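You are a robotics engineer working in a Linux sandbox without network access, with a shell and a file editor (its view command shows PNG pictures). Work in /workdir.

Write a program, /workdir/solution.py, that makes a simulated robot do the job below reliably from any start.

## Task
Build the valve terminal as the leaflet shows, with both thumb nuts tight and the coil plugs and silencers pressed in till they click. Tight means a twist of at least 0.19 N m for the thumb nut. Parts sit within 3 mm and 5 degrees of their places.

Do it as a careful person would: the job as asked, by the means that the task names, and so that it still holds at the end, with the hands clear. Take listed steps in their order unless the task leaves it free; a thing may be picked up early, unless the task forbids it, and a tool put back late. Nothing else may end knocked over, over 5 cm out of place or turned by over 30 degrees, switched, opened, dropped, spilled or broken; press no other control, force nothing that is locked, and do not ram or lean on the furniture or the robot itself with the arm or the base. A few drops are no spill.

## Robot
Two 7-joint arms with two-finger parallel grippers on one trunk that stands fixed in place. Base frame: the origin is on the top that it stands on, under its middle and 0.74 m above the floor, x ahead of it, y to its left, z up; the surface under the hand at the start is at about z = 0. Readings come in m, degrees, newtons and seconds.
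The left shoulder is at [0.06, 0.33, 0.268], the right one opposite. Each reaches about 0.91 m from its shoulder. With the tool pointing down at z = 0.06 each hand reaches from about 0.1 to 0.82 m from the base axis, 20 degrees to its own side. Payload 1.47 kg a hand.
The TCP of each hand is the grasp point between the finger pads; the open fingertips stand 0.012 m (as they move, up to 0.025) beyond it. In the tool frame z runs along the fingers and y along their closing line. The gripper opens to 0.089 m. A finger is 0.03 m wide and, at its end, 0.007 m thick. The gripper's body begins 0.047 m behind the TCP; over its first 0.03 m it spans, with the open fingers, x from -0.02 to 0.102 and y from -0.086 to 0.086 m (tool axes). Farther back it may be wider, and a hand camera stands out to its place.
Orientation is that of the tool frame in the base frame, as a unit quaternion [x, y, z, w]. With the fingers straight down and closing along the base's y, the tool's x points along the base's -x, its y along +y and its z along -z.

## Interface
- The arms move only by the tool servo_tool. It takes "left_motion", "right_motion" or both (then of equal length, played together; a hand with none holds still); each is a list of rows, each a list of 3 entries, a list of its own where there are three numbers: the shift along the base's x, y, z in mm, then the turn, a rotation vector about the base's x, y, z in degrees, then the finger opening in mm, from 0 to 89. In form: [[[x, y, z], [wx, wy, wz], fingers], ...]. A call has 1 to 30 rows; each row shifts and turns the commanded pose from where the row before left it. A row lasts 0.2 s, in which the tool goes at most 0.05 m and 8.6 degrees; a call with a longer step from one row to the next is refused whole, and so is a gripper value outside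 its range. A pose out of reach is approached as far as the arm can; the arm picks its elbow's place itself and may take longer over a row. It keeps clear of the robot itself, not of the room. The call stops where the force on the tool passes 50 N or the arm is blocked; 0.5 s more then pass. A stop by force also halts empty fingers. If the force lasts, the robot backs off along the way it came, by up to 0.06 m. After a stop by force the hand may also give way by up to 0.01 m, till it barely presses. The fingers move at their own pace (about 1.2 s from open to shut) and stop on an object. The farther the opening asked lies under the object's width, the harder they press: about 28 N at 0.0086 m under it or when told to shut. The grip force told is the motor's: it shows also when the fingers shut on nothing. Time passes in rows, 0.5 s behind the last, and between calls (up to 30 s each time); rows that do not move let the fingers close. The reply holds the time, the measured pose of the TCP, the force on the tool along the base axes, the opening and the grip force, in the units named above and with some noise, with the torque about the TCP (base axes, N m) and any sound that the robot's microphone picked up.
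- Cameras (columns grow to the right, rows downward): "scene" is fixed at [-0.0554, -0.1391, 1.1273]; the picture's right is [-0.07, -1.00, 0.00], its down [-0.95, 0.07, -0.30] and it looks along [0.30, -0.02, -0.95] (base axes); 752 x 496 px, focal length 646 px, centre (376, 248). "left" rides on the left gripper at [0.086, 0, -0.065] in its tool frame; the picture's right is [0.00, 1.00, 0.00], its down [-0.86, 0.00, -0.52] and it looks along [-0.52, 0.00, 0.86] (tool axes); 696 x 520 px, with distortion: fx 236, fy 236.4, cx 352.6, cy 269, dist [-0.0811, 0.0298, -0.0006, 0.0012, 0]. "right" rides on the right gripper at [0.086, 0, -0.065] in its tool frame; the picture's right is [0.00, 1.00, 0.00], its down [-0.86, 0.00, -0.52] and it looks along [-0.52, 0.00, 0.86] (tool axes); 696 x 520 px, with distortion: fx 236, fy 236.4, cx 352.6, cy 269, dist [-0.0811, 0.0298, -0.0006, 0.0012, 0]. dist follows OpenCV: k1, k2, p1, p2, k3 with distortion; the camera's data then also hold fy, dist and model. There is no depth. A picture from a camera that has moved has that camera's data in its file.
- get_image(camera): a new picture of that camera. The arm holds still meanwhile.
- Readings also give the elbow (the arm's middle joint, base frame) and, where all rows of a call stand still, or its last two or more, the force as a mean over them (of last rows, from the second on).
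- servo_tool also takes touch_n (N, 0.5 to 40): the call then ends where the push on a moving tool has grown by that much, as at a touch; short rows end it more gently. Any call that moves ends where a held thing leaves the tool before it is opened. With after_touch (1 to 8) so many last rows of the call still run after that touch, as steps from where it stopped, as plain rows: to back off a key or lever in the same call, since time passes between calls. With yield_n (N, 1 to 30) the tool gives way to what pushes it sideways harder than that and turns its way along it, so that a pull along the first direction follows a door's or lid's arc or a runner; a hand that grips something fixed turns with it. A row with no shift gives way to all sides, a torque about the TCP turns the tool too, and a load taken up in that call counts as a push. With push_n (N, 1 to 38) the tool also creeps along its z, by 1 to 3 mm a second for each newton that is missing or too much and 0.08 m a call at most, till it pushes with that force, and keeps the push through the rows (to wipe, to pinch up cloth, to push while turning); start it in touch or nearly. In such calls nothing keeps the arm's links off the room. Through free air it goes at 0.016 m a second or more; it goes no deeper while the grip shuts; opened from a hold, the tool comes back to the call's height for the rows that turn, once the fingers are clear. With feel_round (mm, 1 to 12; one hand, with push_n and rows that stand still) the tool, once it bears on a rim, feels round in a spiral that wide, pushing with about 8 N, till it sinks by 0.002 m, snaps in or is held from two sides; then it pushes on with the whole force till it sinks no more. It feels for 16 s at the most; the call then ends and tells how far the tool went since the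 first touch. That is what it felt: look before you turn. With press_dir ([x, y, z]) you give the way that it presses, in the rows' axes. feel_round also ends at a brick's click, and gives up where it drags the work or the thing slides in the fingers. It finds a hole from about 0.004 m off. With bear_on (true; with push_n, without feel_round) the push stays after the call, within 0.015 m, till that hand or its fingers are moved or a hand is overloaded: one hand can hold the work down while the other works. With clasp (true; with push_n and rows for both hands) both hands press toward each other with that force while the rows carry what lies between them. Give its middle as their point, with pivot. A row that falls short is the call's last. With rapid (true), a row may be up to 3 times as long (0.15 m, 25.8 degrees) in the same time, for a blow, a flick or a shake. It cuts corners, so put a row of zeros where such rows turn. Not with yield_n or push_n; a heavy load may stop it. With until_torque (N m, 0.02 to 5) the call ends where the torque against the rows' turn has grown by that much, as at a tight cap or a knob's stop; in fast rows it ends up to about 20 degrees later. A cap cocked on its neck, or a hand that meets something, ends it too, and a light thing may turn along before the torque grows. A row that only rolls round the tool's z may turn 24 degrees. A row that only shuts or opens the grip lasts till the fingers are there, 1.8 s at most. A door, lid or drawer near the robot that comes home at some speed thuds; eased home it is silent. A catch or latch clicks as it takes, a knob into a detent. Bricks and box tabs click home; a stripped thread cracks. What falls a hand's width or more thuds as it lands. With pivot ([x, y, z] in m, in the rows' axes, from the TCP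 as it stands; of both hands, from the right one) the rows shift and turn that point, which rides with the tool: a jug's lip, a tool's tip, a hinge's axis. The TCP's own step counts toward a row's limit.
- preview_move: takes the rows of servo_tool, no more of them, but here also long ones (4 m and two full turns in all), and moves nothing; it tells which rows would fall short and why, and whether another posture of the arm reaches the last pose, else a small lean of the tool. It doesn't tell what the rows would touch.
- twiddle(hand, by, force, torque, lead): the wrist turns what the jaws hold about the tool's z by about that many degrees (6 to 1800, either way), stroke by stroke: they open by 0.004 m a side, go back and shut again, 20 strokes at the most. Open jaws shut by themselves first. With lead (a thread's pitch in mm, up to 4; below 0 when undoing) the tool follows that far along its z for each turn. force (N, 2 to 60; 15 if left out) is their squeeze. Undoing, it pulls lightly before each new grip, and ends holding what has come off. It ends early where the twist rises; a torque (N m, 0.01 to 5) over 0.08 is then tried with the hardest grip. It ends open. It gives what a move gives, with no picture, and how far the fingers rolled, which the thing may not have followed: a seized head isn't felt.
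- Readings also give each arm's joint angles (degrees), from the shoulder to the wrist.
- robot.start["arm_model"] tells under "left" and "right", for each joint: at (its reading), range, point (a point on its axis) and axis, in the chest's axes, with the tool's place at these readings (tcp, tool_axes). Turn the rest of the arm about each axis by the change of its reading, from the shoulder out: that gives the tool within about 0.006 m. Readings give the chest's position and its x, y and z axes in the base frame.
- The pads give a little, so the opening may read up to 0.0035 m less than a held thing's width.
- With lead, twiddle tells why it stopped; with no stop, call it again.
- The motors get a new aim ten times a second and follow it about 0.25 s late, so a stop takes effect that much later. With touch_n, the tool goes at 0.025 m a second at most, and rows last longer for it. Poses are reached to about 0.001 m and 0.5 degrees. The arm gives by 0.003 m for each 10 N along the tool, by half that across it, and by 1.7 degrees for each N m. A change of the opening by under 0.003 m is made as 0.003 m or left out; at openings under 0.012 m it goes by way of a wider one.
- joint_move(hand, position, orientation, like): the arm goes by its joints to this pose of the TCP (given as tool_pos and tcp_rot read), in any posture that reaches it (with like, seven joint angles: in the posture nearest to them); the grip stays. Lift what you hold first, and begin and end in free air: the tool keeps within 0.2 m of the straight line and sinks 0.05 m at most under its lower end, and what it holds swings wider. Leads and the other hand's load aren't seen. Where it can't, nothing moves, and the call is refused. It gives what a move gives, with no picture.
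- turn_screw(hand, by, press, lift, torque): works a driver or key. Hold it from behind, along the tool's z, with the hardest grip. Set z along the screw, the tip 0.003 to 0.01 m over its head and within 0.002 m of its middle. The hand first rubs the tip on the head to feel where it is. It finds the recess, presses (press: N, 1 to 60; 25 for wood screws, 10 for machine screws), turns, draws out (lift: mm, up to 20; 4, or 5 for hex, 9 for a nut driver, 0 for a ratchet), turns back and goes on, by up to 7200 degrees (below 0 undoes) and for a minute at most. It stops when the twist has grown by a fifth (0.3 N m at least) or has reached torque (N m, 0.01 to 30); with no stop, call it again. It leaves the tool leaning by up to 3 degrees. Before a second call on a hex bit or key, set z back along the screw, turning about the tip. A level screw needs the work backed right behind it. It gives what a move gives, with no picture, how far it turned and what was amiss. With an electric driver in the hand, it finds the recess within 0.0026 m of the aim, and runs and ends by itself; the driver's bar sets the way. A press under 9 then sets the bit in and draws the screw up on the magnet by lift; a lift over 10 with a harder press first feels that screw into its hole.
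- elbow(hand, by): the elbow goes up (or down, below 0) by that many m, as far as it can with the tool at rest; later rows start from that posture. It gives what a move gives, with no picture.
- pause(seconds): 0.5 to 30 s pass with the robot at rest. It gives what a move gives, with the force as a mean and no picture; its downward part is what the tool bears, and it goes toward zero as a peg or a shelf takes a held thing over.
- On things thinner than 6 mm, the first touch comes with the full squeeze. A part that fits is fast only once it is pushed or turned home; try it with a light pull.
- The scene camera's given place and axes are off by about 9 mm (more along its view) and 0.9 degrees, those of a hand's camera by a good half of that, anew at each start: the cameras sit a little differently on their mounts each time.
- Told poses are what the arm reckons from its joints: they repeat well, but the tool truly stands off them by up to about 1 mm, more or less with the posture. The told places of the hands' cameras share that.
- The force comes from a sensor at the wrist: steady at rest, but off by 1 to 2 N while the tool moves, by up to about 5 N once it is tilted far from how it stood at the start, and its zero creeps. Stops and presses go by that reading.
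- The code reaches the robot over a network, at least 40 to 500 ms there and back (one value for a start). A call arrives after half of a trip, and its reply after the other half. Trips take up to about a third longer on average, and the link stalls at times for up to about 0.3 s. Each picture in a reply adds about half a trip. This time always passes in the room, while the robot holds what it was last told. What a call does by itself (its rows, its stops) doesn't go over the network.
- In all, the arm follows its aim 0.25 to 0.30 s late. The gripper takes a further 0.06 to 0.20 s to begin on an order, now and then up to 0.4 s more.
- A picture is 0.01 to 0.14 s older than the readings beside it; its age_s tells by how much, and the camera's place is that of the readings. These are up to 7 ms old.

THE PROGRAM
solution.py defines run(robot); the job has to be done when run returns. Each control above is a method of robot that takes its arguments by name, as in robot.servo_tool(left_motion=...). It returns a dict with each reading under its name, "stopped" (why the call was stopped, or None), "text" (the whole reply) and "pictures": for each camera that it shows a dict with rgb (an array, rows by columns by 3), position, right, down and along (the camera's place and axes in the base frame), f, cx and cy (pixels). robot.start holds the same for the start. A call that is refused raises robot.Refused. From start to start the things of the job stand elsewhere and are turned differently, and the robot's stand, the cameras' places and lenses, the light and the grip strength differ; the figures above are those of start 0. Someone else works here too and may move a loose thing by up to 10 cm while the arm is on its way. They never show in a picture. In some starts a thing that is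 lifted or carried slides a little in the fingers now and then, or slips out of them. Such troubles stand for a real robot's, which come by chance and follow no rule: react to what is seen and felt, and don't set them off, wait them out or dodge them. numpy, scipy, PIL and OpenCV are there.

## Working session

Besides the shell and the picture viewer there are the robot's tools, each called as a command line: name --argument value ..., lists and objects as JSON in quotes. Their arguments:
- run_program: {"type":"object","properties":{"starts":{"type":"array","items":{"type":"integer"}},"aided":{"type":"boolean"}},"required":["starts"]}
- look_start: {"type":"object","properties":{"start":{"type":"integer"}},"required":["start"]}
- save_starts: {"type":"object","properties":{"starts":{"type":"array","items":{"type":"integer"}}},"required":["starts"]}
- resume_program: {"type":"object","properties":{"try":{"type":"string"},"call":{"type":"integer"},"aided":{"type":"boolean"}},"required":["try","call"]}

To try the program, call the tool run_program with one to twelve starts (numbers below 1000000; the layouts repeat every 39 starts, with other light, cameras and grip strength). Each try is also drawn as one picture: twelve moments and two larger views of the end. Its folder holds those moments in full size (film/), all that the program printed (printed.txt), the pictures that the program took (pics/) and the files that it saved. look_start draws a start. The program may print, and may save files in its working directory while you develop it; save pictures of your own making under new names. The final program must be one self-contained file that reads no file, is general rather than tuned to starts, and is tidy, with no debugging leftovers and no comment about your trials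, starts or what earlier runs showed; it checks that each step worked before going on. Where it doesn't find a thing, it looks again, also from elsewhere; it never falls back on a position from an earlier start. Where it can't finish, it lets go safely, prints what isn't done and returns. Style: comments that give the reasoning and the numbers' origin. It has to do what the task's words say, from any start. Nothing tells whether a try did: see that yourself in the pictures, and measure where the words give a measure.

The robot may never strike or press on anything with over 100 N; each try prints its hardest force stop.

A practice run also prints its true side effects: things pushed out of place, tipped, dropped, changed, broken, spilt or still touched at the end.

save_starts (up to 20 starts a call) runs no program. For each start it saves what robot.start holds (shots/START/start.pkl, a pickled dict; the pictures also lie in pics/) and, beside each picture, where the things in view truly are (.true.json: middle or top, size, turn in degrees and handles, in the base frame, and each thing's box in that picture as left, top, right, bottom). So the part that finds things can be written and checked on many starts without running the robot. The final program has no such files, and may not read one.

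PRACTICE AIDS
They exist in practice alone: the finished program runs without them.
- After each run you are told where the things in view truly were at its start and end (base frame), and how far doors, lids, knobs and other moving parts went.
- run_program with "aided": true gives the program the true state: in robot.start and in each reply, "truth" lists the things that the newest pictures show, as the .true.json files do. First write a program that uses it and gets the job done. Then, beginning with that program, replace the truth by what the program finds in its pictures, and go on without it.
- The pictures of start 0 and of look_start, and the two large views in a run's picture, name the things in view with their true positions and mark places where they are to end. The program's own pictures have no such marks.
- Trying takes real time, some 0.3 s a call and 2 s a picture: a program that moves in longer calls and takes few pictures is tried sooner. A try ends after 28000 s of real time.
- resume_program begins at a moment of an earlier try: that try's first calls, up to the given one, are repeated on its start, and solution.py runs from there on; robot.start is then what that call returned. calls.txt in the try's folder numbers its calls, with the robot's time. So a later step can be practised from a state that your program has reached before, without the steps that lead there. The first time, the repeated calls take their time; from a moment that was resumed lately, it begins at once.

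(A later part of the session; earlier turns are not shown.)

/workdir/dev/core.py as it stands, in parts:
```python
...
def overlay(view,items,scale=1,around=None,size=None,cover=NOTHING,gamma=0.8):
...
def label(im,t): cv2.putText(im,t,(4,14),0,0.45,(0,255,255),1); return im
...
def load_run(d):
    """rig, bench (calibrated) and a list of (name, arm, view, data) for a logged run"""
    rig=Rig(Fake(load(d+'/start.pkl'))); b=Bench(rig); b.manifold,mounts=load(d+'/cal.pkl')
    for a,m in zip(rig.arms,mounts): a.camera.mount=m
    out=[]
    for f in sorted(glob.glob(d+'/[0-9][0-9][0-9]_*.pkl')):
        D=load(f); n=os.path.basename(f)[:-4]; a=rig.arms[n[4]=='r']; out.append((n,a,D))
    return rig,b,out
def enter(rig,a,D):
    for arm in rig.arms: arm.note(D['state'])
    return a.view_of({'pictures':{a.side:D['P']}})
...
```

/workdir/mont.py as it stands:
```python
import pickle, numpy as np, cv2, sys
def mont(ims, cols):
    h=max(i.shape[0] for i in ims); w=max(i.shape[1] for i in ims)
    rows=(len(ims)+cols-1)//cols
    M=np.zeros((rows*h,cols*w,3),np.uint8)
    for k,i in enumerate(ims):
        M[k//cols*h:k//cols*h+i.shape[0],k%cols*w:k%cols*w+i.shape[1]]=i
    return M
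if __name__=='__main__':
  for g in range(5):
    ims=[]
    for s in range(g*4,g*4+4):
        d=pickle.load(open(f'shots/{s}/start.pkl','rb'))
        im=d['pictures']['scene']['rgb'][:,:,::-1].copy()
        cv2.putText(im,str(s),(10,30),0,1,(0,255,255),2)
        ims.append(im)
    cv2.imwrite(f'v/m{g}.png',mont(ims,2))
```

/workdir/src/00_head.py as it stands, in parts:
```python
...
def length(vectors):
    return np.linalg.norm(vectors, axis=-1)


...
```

```bash
cd /workdir; grep -vE "^  #" runs/026_start13/log.txt | grep -vE "manifold \[|hold vs|measure|locate" | sed -n '12,400p' | cut -c1-200 | grep -vE "^AGAIN|INSPECTED" | sed -n '18,170p'
```

```text
   obs 15 things 1.4s  +white(487,408,30|-137 s1.2 t2.4)
PICK white valve [487. 408.  30.] left fits cost 12 0 18 real 384
   obs 15 things 1.4s  +white(488,408,30|-138 s1.5 t2.6)
   low 0.74 [0.45 0.04 0.25] truth [(' valve', array([-0.3,  0.2,  0.2]), -138.0, 0)]
FORCED DROP white valve [299.  81. 141.]
SAY fitting the white valve in station 3: forced drop
   obs 15 things 1.7s  +white(429,67,11|73 s1.1 t2.8)
STUDY white valve [429.  67.  25.] 3 views -> (array([428.3,  67.5,  10.9]), 'up', array([-1.,  0., -0.]), 'yaw 61') 3s truth [(' valve', array([ 0.7, -0.5,  0.1]), -98.0, 90)]
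DRAG white valve [428.  68.  11.] left way [-20.  -4.   0.] tool z [ 0.  0. -1.] cost 19
   low 0.95 [-0.25 -0.22  0.13] truth [(' valve', array([ 1. , -0.3, -0. ]), -98.0, 90)]
   obs 15 things 1.4s  +white(409,63,11|-6 s1.3 t2.8)
   truth after [(' valve', array([-18.3,  -4.5,   0.1]), 20.0, 90), ('lencer', array([-33.3, -66.5,  -2.9]), -16.0, 93)]
PICK white valve [409.  63.  11.] left STAGE to [ 300. -210.    0.] cost 24 2 6 real 502
   obs 15 things 1.9s  +white(410,63,11|102 s1.7 t2.7) +silen(395,1,8|74 s2.1 t2.3)
   low 0.72 [ 0.2  -0.66  0.41] truth [(' valve', array([ 0.1,  0.4, -0.3]), 20.0, 90)]
   obs 15 things 2.2s  +white(300,-211,30|-134 s1.4 t2.6) +coil (214,-261,9|-164 s1.0 t2.7) +coil (157,-282,9|144 s0.9 t2.4)
PICK white valve [ 300. -211.   30.] left fits cost 0 5 18 real 566
   obs 15 things 1.5s  +white(299,-210,30|-135 s1.4 t2.8)
   low 0.78 [-0.05 -0.18  0.31] truth [(' valve', array([0.7, 0.4, 0.1]), -135.0, 0)]
SEAT white valve in station 3 True from [-0.07 -0.75  9.07  0.06 -0.22  0.08] to [ 0.13 -0.45  0.17  0.06 -0.22  0.08]
DONE fitting the white valve in station 3 411s
   obs 15 things 1.6s  +blank(247,302,15|145 s1.0 t2.7) +blue (180,322,30|9 s0.9 t2.4)
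PICK blue valve [180. 322.  30.] left STAGE to [ 99. 129.   0.] cost 24 31 13 real 642
   obs 15 things 1.4s  +blank(247,303,15|145 s2.0 t2.6) +blue (179,322,30|8 s1.0 t2.4)
   low 1.00 [0.9  0.14 0.26] truth [(' valve', array([-0.1, -0.6,  0.1]), 8.0, 0)]
   obs 15 things 2.6s  +blue (99,128,30|-90 s1.7 t2.6)
PICK blue valve [ 99. 128.  30.] right fits cost 0 22 2 real 708
   obs 15 things 1.2s  +blue (100,129,30|-90 s1.4 t2.3)
   low 0.90 [-0.24  0.1   0.24] truth [(' valve', array([ 0.5, -0.3,  0.2]), -90.0, 0)]
SEAT blue valve in station 5 True from [ 0.07  0.67  8.76  0.04 -0.17 -0.32] to [-0.73 -0.23  1.56  0.15 -0.28 -0.21]
DONE fitting the blue valve in station 5 521s
PICK blanking block [247. 303.  15.] right STAGE to [ 99. 129.   0.] cost 24 1 14 real 791
   obs 15 things 0.5s  +blank(247,302,15|146 s1.2 t2.9)
   low 1.00 [ 0.41 -0.13  0.39] truth [(' block', array([-0.3, -0.3, -0.4]), 145.0, 0)]
FORCED DROP blanking block [204. 177. 173.]
SAY fitting the blanking block in station 4: forced drop
   obs 15 things 0.7s  +blank(42,229,11|-141 s0.7 t2.5)
   obs 15 things 0.7s  +blank(41,229,11|-167 s0.9 t2.7)
PICK blanking block [ 41. 229.  11.] left STAGE to [ 140. -150.    0.] cost 24 38 4 real 863
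   REFUSED joint_move it found no way there; nothing moved [ -91.    5. -121.  148.   15.  108.  -26.]
SAY fitting the blanking block in station 4: no free way for the arm
   obs 15 things 0.2s  
DRAG blanking block [ 41. 229.  11.] left way [ 14. -69.   0.] tool z [-0.35  0.61 -0.71] cost 34
   REFUSED joint_move it found no way there; nothing moved [-10.  -5. -58. 150.   8. 103.   2.]
   obs 15 things 0.6s  +blank(42,229,11|-163 s1.5 t2.9)
   obs 15 things 0.6s  +blank(57,162,11|-160 s1.8 t2.9)
   truth after [(' block', array([ 15.6, -68.2,   0.1]), -76.0, 90)]
PICK blanking block [ 57. 162.  11.] left STAGE to [ 140. -150.    0.] cost 24 24 3 real 932
   obs 15 things 0.6s  +blank(57,162,11|-119 s1.5 t2.9)
SAY fitting the blanking block in station 4: the blanking block lies otherwise than it seemed
   obs 15 things 0.2s  
   REFUSED joint_move it found no way there; nothing moved [ 32. -96.  55. 172.  56. 100. 158.]
   REFUSED joint_move it found no way there; nothing moved [ 29. -76.  45. 161.  44.  98. 127.]
   REFUSED joint_move it found no way there; nothing moved [ 27. -75.  48. 164.  47. 101. 136.]
   REFUSED joint_move it found no way there; nothing moved [ 15. -68.  39. 151.  38. 111. 129.]
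STUDY blanking block [ 57. 162.  25.] 3 views -> (array([ 55.5, 161.1,  10.9]), 'up', array([-1.,  0.,  0.]), 'yaw 161') 2s truth [(' block', array([ 1.5, -0.1,  0.1]), -76.0, 90)]
PICK blanking block [ 55. 161.  11.] left STAGE to [ 129. -140.   11.] cost 24 29 16 real 991
   low 1.00 [0.94 0.2  0.29] truth [(' block', array([ 0.6, -0.3, -0.2]), -76.0, 90)]
   low 0.99 [ 0.61 -0.2   0.18] truth [(' block', array([-0. , -0.1, -0.4]), -76.0, 90)]
   obs 15 things 0.6s  +blank(140,-151,11|127 s1.6 t2.9)
STUDY blanking block [ 140. -151.   25.] 3 views -> (array([ 139.6, -150.9,   10.9]), 'up', array([-1., -0., -0.]), 'yaw 41') 2s truth [(' block', array([0.4, 0.9, 0.1]), 135.0, 90)]
PICK blanking block [ 140. -151.   11.] left STAGE to [ 300. -210.    0.] cost 24 16 5 real 1081
   low 1.00 [ 0.04 -0.35  0.02] truth [(' block', array([0.3, 1.3, 0.1]), 135.0, 90)]
   low 1.00 [-0.11  0.55  0.23] truth [(' block', array([ 0.4,  0.7, -0.1]), 135.0, 90)]
   obs 15 things 0.6s  +blank(300,-210,15|45 s1.3 t2.7)
PICK blanking block [ 300. -210.   15.] left fits cost 0 2 16 real 1134
   obs 15 things 1.1s  +holde(395,-220,9|-90 s1.3 t2.5) +blank(300,-210,15|45 s1.3 t2.9)
   low 0.98 [ 0.56 -0.04  0.16] truth [(' block', array([-0.2, -0. , -0.2]), 45.0, 0)]
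SEAT blanking block in station 4 True from [-0.03  0.16  9.14 -0.06 -0.03 -0.01] to [ 0.37 -0.24 -0.96 -0.06 -0.15 -0.01]
DONE fitting the blanking block in station 4 810s
PICK clamp bar [216.  81.   5.] right fits cost 6 26 17 real 1191
   obs 15 things 0.7s  +clamp(218,86,5|81 s1.0 t2.6)
   low 1.00 [ 0.15 -0.66  0.05] truth [('mp bar', array([-0.6,  0.7, -0.1]), -99.0, 0)]
FORCED DROP clamp bar [213.  50. 102.]
SAY fitting the clamp bar: forced drop
   obs 15 things 0.4s  +clamp(217,93,5|81 s0.6 t2.1)
STUDY clamp bar [217.  93.  13.] 3 views -> (array([216.5,  93.1,   5.5]), 'up', array([-0.  ,  0.03,  1.  ]), 'yaw 81') 2s truth [('mp bar', array([ 0.5, -0.1, -0.5]), -99.0, 0)]
PICK clamp bar [216.  93.   5.] right fits cost 0 37 17 real 1262
   low 1.00 [-0.6   0.03 -0.14] truth [('mp bar', array([ 1.2, -0.1, -0.3]), -99.0, 0)]
   low 0.99 [ 0.55  0.27 -0.03] truth [('mp bar', array([ 0.6, -0.4, -0.3]), -99.0, 0)]
SEAT clamp bar True from [ 0.15 -0.08 24.9   0.19 -0.06  0.05] to [-0.25 -0.28  0.7   0.03 -0.06  0.05]
DONE fitting the clamp bar 902s
PICK thumb nut [ 489. -216.    9.] right fits cost 0 1 2 real 1316
   obs 15 things 0.8s  +thumb(489,-216,9|4 s1.3 t2.8)
   low 0.97 [-0.05 -0.2   0.1 ] truth [('mb nut', array([-0.1, -0.8,  0.3]), -62.0, 0)]
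FORCED DROP thumb nut [287. 192. 123.]
SAY fitting the left thumb nut: forced drop
   obs 14 things 0.3s  
STUDY thumb nut [329. 188.  42.] 3 views -> (array([326.3, 187.1,  39.2]), 'up', array([-0.02, -0.03, -1.  ]), 'yaw -99') 2s truth [('mb nut', array([-0.3, -0.1, -0.2]), 42.0, 180)]
PICK thumb nut [326. 187.  39.] left STAGE to [407. 358.  12.] cost 20 15 11 real 1393
   low 0.79 [ 0.28  0.13 -0.05] truth [('mb nut', array([-0.6, -0.2, -0.2]), 42.0, 180)]
   low 0.66 [ 0.45  0.19 -0.03] truth [('mb nut', array([-1. , -0.4, -0.1]), 42.0, 180)]
SAY fitting the left thumb nut: the fingers did not close on the thumb nut as they should
   obs 15 things 0.2s  
STUDY thumb nut [327. 187.  51.] 3 views -> (array([322.6, 186.2,  38.7]), 'up', array([-0.08,  0.07, -0.99]), 'yaw 40') 2s truth [('mb nut', array([ 0.4, -0.2,  0.3]), 50.0, 180)]
PICK thumb nut [323. 186.  39.] left STAGE to [399. 139.  12.] cost 20 23 20 real 1481
   low 0.72 [-0.26  0.64 -0.02] truth [('mb nut', array([ 0.7, -0.9,  0.4]), 50.0, 180)]
   low 0.66 [ 0.34 -0.   -0.05] truth [('mb nut', array([ 0.3, -0.9,  0.4]), 50.0, 180)]
   obs 15 things 0.8s  +thumb(401,148,12|-172 s1.3 t2.3)
PICK thumb nut [ 382. -350.    9.] right fits cost 0 12 2 real 1535
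   obs 15 things 0.8s  +thumb(382,-350,9|124 s1.3 t2.7)
   low 0.96 [-0.07  0.04  0.15] truth [('mb nut', array([-0.7, -0.6,  0.3]), 12.0, 0)]
SEAT left thumb nut True from [ 0.16 -0.21 13.68 -0.13 -0.01  0.16] to [-0.64  0.49  6.58 -0.13  0.15  0.16]
DONE fitting the left thumb nut 1240s
PICK thumb nut [401. 148.  12.] right STAGE to [399. 350.   0.] cost 20 3 9 real 1760
   obs 15 things 0.9s  +thumb(402,150,9|84 s1.4 t2.4)
SAY fitting the right thumb nut: the thumb nut lies otherwise than it seemed
   obs 15 things 0.2s  
STUDY thumb nut [402. 150.  20.] 3 views -> (array([400.7, 149.6,  11. ]), 'up', array([-0.  ,  0.62,  0.79]), 'yaw 158') 2s truth [('mb nut', array([ 1.3, -1.6,  1. ]), -172.0, 90)]
PICK thumb nut [401. 150.  11.] right STAGE to [399. 110.   0.] cost 20 1 1 real 1814
   low 0.75 [0.23 0.07 0.01] truth [('mb nut', array([ 1.1, -1.7,  1. ]), -172.0, 90)]
   low 0.65 [ 0.33  0.58 -0.01] truth [('mb nut', array([ 0.8, -2.3,  1. ]), -172.0, 90)]
SAY fitting the right thumb nut: the fingers did not close on the thumb nut as they should
   obs 15 things 0.9s  +thumb(402,148,12|-173 s1.4 t2.7)
STUDY thumb nut [402. 148.  28.] 3 views -> (array([401.9, 148.6,  12.3]), 'up', array([-0.71,  0.71,  0.  ]), 'yaw -172') 2s truth [('mb nut', array([ 0.1, -0.6, -0.3]), -172.0, 90)]
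PICK thumb nut [402. 149.  12.] right STAGE to [399. 350.   0.] cost 20 2 9 real 1871
   low 0.90 [ 0.06 -0.44  0.08] truth [('mb nut', array([ 0. , -0.2, -0.4]), -172.0, 90)]
   low 0.90 [ 0.31 -0.5  -0.03] truth [('mb nut', array([-0.3,  0.3, -0.4]), -172.0, 90)]
FORCED DROP thumb nut [344. 336. 162.]
SAY fitting the right thumb nut: forced drop
   obs 14 things 0.2s  
STUDY thumb nut [373. 253.  60.] 3 views -> None 2s truth []
   obs 14 things 0.2s  
   obs 14 things 0.2s  
   obs 14 things 0.2s  
SEARCH
   obs 14 things 0.2s  
SEARCH
   obs 14 things 0.2s  
SEARCH
   obs 14 things 0.2s  
SEARCH
   obs 14 things 0.2s  
SEARCH
   obs 14 things 0.2s  
SEARCH
   obs 14 things 0.2s  
SEARCH
   obs 14 things 0.2s  
STUDY thumb nut [300.  70.  70.] 3 views -> None 3s truth [(' valve', array([  0.5,   0.1, -10. ]), -90.0, 0), (' valve', array([  0.5,  36.1, -10. ]), -90.0, 0), (' valve', array([  0.5,  72.1, -10. 
   obs 14 things 0.2s  
   obs 14 things 0.2s  
   obs 14 things 0.2s  
SEARCH
   obs 14 things 0.2s  
STUDY thumb nut [311. 245.  19.] 3 views -> None 3s truth []
   obs 14 things 0.2s  
   obs 14 things 0.2s  
   obs 14 things 0.4s  
SEARCH
   obs 14 things 0.2s  
STUDY thumb nut [299. 200.  70.] 3 views -> None 3s truth [(' valve', array([  0.8, -57.9, -10. ]), -90.0, 0), ('mb nut', array([-11.2,  -7.9,   9. ]), 163.0, 0)]
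   obs 14 things 0.2s  
```

```bash
cd /workdir; grep -E "PIC|STUDY blank|PICK blank" runs/026_start3/log.txt | sed -n '/PICK blank/,$p' | head -32 | cut -c1-100; cat > dev/t52.py <<'EOF'
from core import *
# crops round a true thing: run name-substring pics...
rig,b,out=load_run('runs/'+sys.argv[1]); ims=[]
for pic in sys.argv[4:]:
    n,a,D=[o for o in out if o[0].startswith(pic)][0]; v=enter(rig,a,D)
    c=[u for u in D['truth'] if sys.argv[2] in u['name']]
    if not c: continue
    u=min(c,key=lambda u:length(1000*np.array(u['centre'])-v.tool[:3,3])); p=1000*np.array(u['centre'])
    s=float(sys.argv[3]); ims.append(label(overlay(v,[],s,p,(int(390/s),int(330/s)),gamma=0.55),'%s tilt %d'%(n,u['tilt'])))
cv2.imwrite('v/out.png',mont(ims,4))
EOF
```

```text
PICK blanking block [207. 402.  15.] left STAGE to [401.  10.   0.] cost 24 10 12 real 965
  #330 PIC 067_l by look_again
  #334 PIC 068_l by pick
  #338 PIC 069_l by recover
  #342 PIC 070_l by visit
  #344 PIC 071_l by visit
  #346 PIC 072_l by visit
STUDY blanking block [196. 396.  33.] 3 views -> (array([196.9, 396.4,  15. ]), 'up', array([-0.,  0
PICK blanking block [197. 396.  15.] left STAGE to [420. 390.   0.] cost 20 15 11 real 1009
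  #351 PIC 073_l by look_again
  #355 PIC 074_l by pick
  #366 PIC 075_l by recover
  #375 PIC 076_r by visit
  #379 PIC 077_r by visit
  #383 PIC 078_r by visit
STUDY blanking block [303. 247.  23.] 3 views -> None 2s truth []
  #392 PIC 079_l by visit
  #395 PIC 080_l by visit
  #399 PIC 081_l by visit
STUDY blanking block [413. 385.  33.] 3 views -> (array([412.3, 383.4,  15. ]), 'up', array([-0.,  0
PICK blanking block [412. 383.  15.] left fits cost 0 2 18 real 1135
  #402 PIC 082_l by look_again
  #406 PIC 083_l by pick
  #413 PIC 084_l by aim
  #416 PIC 085_l by aim
  #424 PIC 086_l by aim
  #432 PIC 087_l by aim
  #443 PIC 088_l by set_down
  #450 PIC 089_l by set_down
  #451 PIC 090_l by recover
PICK blanking block [400. 108.  15.] left fits cost 0 0 16 real 1322
  #453 PIC 091_l by look_again
```

```bash
cd /workdir; export OMP_NUM_THREADS=1; python dev/t52.py 026_start3 block 3 067 070 071 072 074 081 082 083; cp v/out.png v/o1.png; grep -vE "^  #" runs/026_start13/log.txt | grep -vE "manifold \[|hold vs|measure|locate" | grep -vE "^AGAIN|INSPECTED" | sed -n '182,330p' | cut -c1-200
```

```text
   obs 14 things 0.2s  
   obs 14 things 0.2s  
SEARCH
   obs 15 things 0.8s  +thumb(421,-226,12|-101 s0.7 t2.1)
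STUDY thumb nut [ 421. -226.   28.] 3 views -> (array([ 421.1, -226.8,   12.3]), 'up', array([0.71, 0.71, 0.  ]), 'yaw -104') 2s truth [('mb nut', array([ 0.9, -0.2,  0.7]), 78.0, 90)]
PICK thumb nut [ 421. -227.   12.] right STAGE to [ 308. -218.   12.] cost 20 35 7 real 2124
   low 0.62 [ 0.27  0.43 -0.02] truth [('mb nut', array([ 0.6, -0.6,  0.7]), 78.0, 90)]
   low 0.63 [ 0.28  0.11 -0.02] truth [('mb nut', array([ 0.4, -0.7,  0.7]), 78.0, 90)]
   obs 15 things 0.9s  +thumb(299,-217,12|-130 s1.2 t2.6)
PICK thumb nut [ 299. -217.   12.] left STAGE to [ 320. -190.    0.] cost 20 13 3 real 2196
   obs 15 things 0.8s  +thumb(299,-216,12|-113 s1.2 t2.1)
   low 0.38 [0.14 0.2  0.01] truth [('mb nut', array([-0.1, -1.1,  0.7]), 50.0, 90)]
SAY fitting the right thumb nut: the thumb nut is not between the fingers
   obs 15 things 0.7s  +thumb(299,-217,12|-133 s1.2 t2.3)
STUDY thumb nut [ 299. -217.   28.] 3 views -> (array([ 298.4, -217.5,   12.3]), 'up', array([ 0.26,  0.97, -0.  ]), 'yaw -130') 2s truth [('mb nut', array([0.6, 0.5, 0.7]), 50.0, 90)]
PICK thumb nut [ 298. -217.   12.] left STAGE to [ 300. -190.    0.] cost 20 14 1 real 2277
   low 0.58 [0.06 0.45 0.  ] truth [('mb nut', array([0.5, 0. , 0.7]), 50.0, 90)]
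   low 0.69 [ 0.04 -0.07  0.  ] truth [('mb nut', array([0.5, 0.1, 0.7]), 50.0, 90)]
   obs 15 things 1.5s  +thumb(300,-191,9|-105 s1.5 t2.6) +coil (214,-261,9|-161 s1.6 t2.5)
PICK thumb nut [ 300. -191.    9.] left fits cost 0 1 1 real 2345
   obs 15 things 0.8s  +thumb(300,-191,9|90 s1.4 t2.6)
   low 0.89 [ 0.08 -0.09  0.01] truth [('mb nut', array([0.3, 1.2, 0.4]), -162.0, 0)]
SEAT right thumb nut True from [-0.15 -0.07 14.27  0.07 -0.06 -0.23] to [ 0.55 -0.47  6.67  0.07 -0.06 -0.23]
DONE fitting the right thumb nut 1907s
DONE tightening the right thumb nut 1970s
DONE tightening the left thumb nut 2021s
DONE retightening the right thumb nut 2046s
PICK coil plug [395. -88.   9.] right fits cost 3 8 12 real 2738
   obs 15 things 0.4s  +coil (394,-88,9|173 s1.2 t2.8)
   low 0.91 [ 0.27 -0.24 -0.06] truth [('l plug', array([0.2, 0.1, 0.2]), 83.0, 90)]
SEAT coil plug in station 1 True from [-0.23 -0.02 10.59 -0.23 -0.15  0.05] to [ 0.07  0.68  4.69 -1.48  0.47  0.32]
DONE fitting the coil plug in station 1 2115s
DONE pressing in the coil plug in station 1 2132s
PICK coil plug [ 157. -282.    9.] right fits cost 0 19 6 real 2854
   obs 15 things 0.4s  +coil (157,-281,9|143 s1.2 t2.8)
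   low 0.59 [-0.06  0.22 -0.06] truth [('l plug', array([ 0.6, -0.3,  0.2]), 53.0, 90)]
SEAT coil plug in station 2 True from [ 0.16 -0.31 10.43 -0.06  0.2   0.01] to [-1.14  1.19  3.93 -1.52 -1.21 -1.05]
DONE fitting the coil plug in station 2 2191s
DONE pressing in the coil plug in station 2 2209s
PICK coil plug [ 214. -261.    9.] right fits cost 3 20 11 real 2971
   obs 15 things 0.4s  +coil (214,-260,9|-163 s1.2 t2.7)
   low 0.88 [ 0.25 -0.48  0.01] truth [('l plug', array([-0.6,  0.9,  0.1]), 107.0, 90)]
FORCED DROP coil plug [ 218. -139.  125.]
SAY fitting the coil plug in station 3: forced drop
   obs 14 things 0.7s  
STUDY coil plug [ 198. -187.   11.] 3 views -> (array([ 208.9, -182.7,    8.8]), 'up', array([ 0.,  1., -0.]), 'yaw 51') 2s truth [('l plug', array([0.1, 0.7, 0.2]), 108.0, 90)]
PICK coil plug [ 209. -183.    9.] right fits cost 0 15 7 real 3048
   low 0.60 [ 0.2   0.61 -0.02] truth [('l plug', array([-0.1,  0.1,  0.2]), 108.0, 90)]
   low 0.86 [0.3  0.16 0.03] truth [('l plug', array([-0.4, -0.1,  0.1]), 108.0, 90)]
SEAT coil plug in station 3 True from [ 0.14 -0.45 10.47 -0.11 -0.06  0.05] to [-1.26  0.55  4.37  1.36 -1.37 -2.73]
DONE fitting the coil plug in station 3 2338s
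DONE pressing in the coil plug in station 3 2356s
PICK coil plug [125. -22.   9.] left STAGE to [152. -23.   9.] cost 19 9 2 real 3173
   obs 15 things 0.6s  +coil (124,-23,9|14 s1.5 t2.7)
   low 0.93 [ 0.51 -0.33  0.3 ] truth [('l plug', array([-0.7,  0. , -0.1]), -75.0, 90)]
FORCED DROP coil plug [172. -42. 106.]
SAY fitting the coil plug in station 5: forced drop
   obs 15 things 0.7s  +coil (123,-26,9|128 s0.9 t2.5)
STUDY coil plug [123. -26.  21.] 3 views -> (array([120.1, -29.3,   8.9]), 'up', array([ 1., -0.,  0.]), 'yaw 111') 2s truth [('l plug', array([4.9, 3.3, 0.1]), -143.0, 90)]
PICK coil plug [120. -29.   9.] left STAGE to [152. -38.   9.] cost 12 9 2 real 3249
   low 0.74 [ 0.19 -0.32  0.03] truth [('l plug', array([4.7, 3.7, 0.1]), -143.0, 90)]
   low 0.74 [ 0.18 -0.1   0.2 ] truth [('l plug', array([ 4.6,  3.8, -0.1]), -143.0, 90)]
   obs 15 things 0.6s  +coil (156,-32,9|-45 s1.4 t2.7)
STUDY coil plug [156. -32.  21.] 3 views -> (array([156.3, -32.5,   8.9]), 'up', array([ 0.,  1., -0.]), 'yaw -44') 2s truth [('l plug', array([0.7, 0.5, 0.1]), 45.0, 90)]
PICK coil plug [156. -33.   9.] left STAGE to [152.   2.   9.] cost 12 3 10 real 3326
   low 0.87 [ 0.52 -0.06  0.03] truth [('l plug', array([0.2, 0.6, 0.1]), 45.0, 90)]
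   low 0.84 [ 0.26 -0.37  0.16] truth [('l plug', array([-0.1,  0.9, -0. ]), 45.0, 90)]
   obs 15 things 0.7s  +coil (160,10,9|135 s1.4 t2.7)
PICK coil plug [160.  10.   9.] right fits cost 3 10 13 real 3383
   obs 15 things 0.4s  +coil (161,11,9|136 s1.2 t2.8)
   low 0.68 [-0.01 -0.2  -0.  ] truth [('l plug', array([-0.2,  0.4,  0.2]), -135.0, 90)]
SEAT coil plug in station 5 True from [-0.24 -0.09 10.14 -0.13  0.05  0.33] to [-0.04 -0.29  4.64  0.43 -0.93  1.06]
DONE fitting the coil plug in station 5 2587s
DONE pressing in the coil plug in station 5 2605s
PICK silencer [ 258. -342.    8.] right fits cost 0 11 2 real 3504
   obs 15 things 0.3s  +silen(257,-341,8|157 s1.1 t2.6)
   low 0.84 [0.61 0.02 0.02] truth [('lencer', array([-0.7, -1.1, -0.5]), -8.0, 93)]
FORCED DROP silencer [ 328. -196.  157.]
SAY fitting the left silencer: forced drop
   obs 14 things 0.2s  
STUDY silencer [ 298. -278.   60.] 3 views -> None 2s truth []
   obs 14 things 0.6s  
   obs 14 things 0.2s  
   obs 15 things 0.3s  +silen(389,-30,8|-21 s0.6 t2.0)
STUDY silencer [389. -30.  20.] 3 views -> (array([403.7,  24.4,   8.5]), 'up', array([-0.71,  0.71, -0.05]), 'yaw 68') 2s truth [('lencer', array([ 0.3, -0.4, -0.5]), 84.0, 93)]
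DRAG silencer [404.  24.   8.] left way [11. 17.  0.] tool z [ 0.  0. -1.] cost 17
   low 0.70 [ 0.2  -0.39  0.  ] truth [('lencer', array([ 0.1,  0. , -0.5]), 84.0, 93)]
   obs 14 things 0.5s -silen(395,1,8|74 s2.1 t2.3) -silen(416,41,8|68 s0.0 t0.0) +silen(411,31,8|65 s1.3 t2.5)
   truth after [('lencer', array([-14.7, -55.4,  -0.5]), 61.0, 93), ('lencer', array([ 7.3,  7.6, -0.5]), -119.0, 93)]
SEARCH
   obs 15 things 0.6s  +silen(389,-31,8|-20 s0.9 t2.3)
STUDY silencer [389. -31.  20.] 3 views -> (array([388.9, -31.4,   8.5]), 'up', array([ 0.26, -0.96, -0.05]), 'yaw 161') 1s truth [('lencer', array([ 0.1,  0.4, -0.5]), 61.0, 93)]
PICK silencer [389. -31.   8.] left fits cost 3 7 15 real 3639
   low 0.72 [-0.14 -0.07  0.01] truth [('lencer', array([ 0.2,  0.5, -0.5]), 61.0, 93)]
   low 0.65 [ 0.06  0.09 -0.01] truth [('lencer', array([ 0.1,  0.4, -0.5]), 61.0, 93)]
SEAT left silencer True from [ 0.42 -0.32 17.26 -0.   -0.07 -0.24] to [-0.28  1.38 -2.34 -1.96 -1.32  3.09]
DONE fitting the left silencer 2796s
DONE pressing in the left silencer 2816s
PICK silencer [411.  31.   8.] left STAGE to [399.  98.  10.] cost 25 1 19 real 3759
   obs 15 things 0.4s  +silen(410,31,8|65 s1.4 t2.5)
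   low 0.64 [-0.15 -0.05 -0.1 ] truth [('lencer', array([ 0.8,  0.7, -0.4]), -119.0, 93)]
   obs 15 things 0.5s  +silen(399,73,8|0 s1.4 t2.6)
PICK silencer [399.  73.   8.] left fits cost 0 11 1 real 3812
   obs 15 things 0.5s  +silen(399,73,8|-1 s1.2 t2.6)
   low 0.77 [-0.16 -0.25  0.09] truth [('lencer', array([ 0.5,  0.3, -0.6]), 178.0, 93)]
SEAT right silencer True from [-0.38  0.46 16.54 -0.1  -0.24 -0.18] to [ 0.32 -0.44  0.64 -0.11 -0.13 -0.18]
DONE fitting the right silencer 2890s
DONE pressing in the right silencer 2907s
   obs 15 things 0.2s  
SAY real 3917 cpu 394 sim 2918 calls 1345 pics 253 fitted 14
```

View /workdir/v/o1.png

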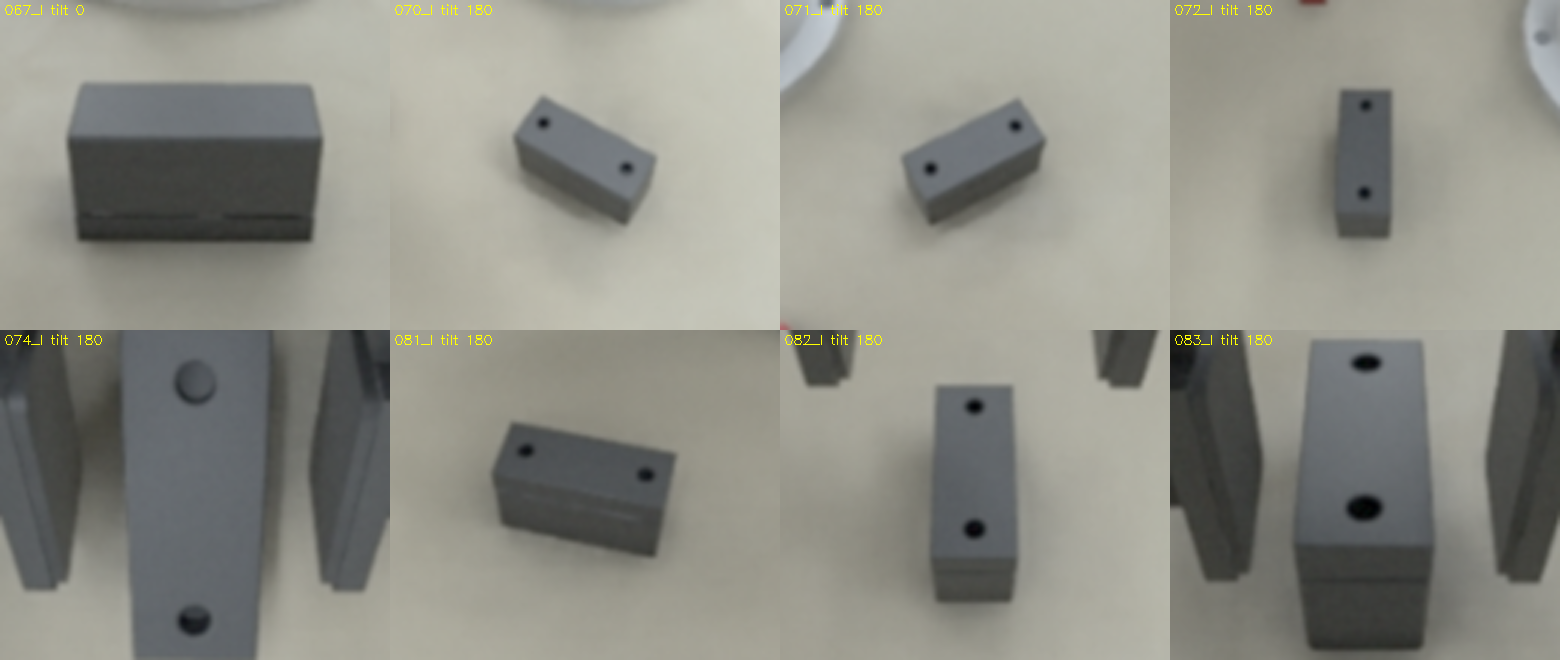

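```bash
cd /workdir && wc -l src/*.py dev/*.py && ls runs | tail -20 && cat build.py
```

```text
    91 src/00_head.py
   200 src/10_shapes.py
    60 src/20_parts.py
   138 src/30_robot.py
   147 src/40_vision.py
   133 src/45_evidence.py
   267 src/50_motion.py
   108 src/55_grasps.py
   226 src/60_plans.py
    83 src/65_manifold.py
   110 src/68_reading.py
   258 src/70_lookout.py
   173 src/80_handling.py
   316 src/90_job.py
    78 dev/ba.py
    79 dev/ba2.py
    31 dev/col1.py
    11 dev/colplot.py
    20 dev/colplot2.py
    30 dev/colstat.py
    56 dev/core.py
    85 dev/dbg.py
    60 dev/devlib.py
    82 dev/dims.py
    23 dev/dims2.py
    45 dev/dims3.py
    13 dev/dims4.py
     6 dev/ed.py
    43 dev/fm.py
    10 dev/leaf.py
    23 dev/leaf2.py
    42 dev/mech1.py
    52 dev/mech2.py
    15 dev/mech3.py
    11 dev/recal.py
    33 dev/rect.py
    27 dev/selfc.py
    14 dev/show.py
   108 dev/simplan.py
    41 dev/stress.py
    38 dev/t1.py
     9 dev/t10.py
    17 dev/t11.py
    13 dev/t12.py
    14 dev/t13.py
     5 dev/t14.py
    16 dev/t15.py
    11 dev/t16.py
     9 dev/t17.py
    26 dev/t18.py
    10 dev/t19.py
    12 dev/t2.py
    14 dev/t20.py
    12 dev/t21.py
    28 dev/t22.py
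     8 dev/t23.py
     5 dev/t24.py
    10 dev/t25.py
    11 dev/t26.py
    12 dev/t27.py
    11 dev/t3.py
    18 dev/t30.py
     3 dev/t31.py
    15 dev/t32.py
    10 dev/t33.py
    20 dev/t34.py
    12 dev/t4.py
    14 dev/t40.py
    20 dev/t41.py
    11 dev/t42.py
    16 dev/t43.py
     7 dev/t44.py
    16 dev/t45.py
    16 dev/t46.py
    11 dev/t47.py
    10 dev/t48.py
     5 dev/t5.py
    13 dev/t50.py
    31 dev/t51.py
    10 dev/t52.py
    14 dev/t6.py
     5 dev/t7.py
    13 dev/t8.py
     6 dev/t9.py
    35 dev/truthfit.py
     7 dev/und.py
    33 dev/x1.py
    21 dev/x2.py
    52 dev/xlib.py
  4083 total
023_start8
023_start9
024_start12
024_start18
024_start3
024_start4
025_start0
025_start1
025_start11
025_start12
025_start13
025_start15
025_start17
025_start18
025_start2
025_start3
025_start4
025_start5
026_start13
026_start3
import sys,glob
parts=[open(f).read().rstrip('\n') for f in sorted(glob.glob('/workdir/src/*.py'))]+[open(f).read().rstrip('\n') for f in sys.argv[1:]]
open('/workdir/solution.py','w').write('\n\n\n'.join(parts)+'\n')
```

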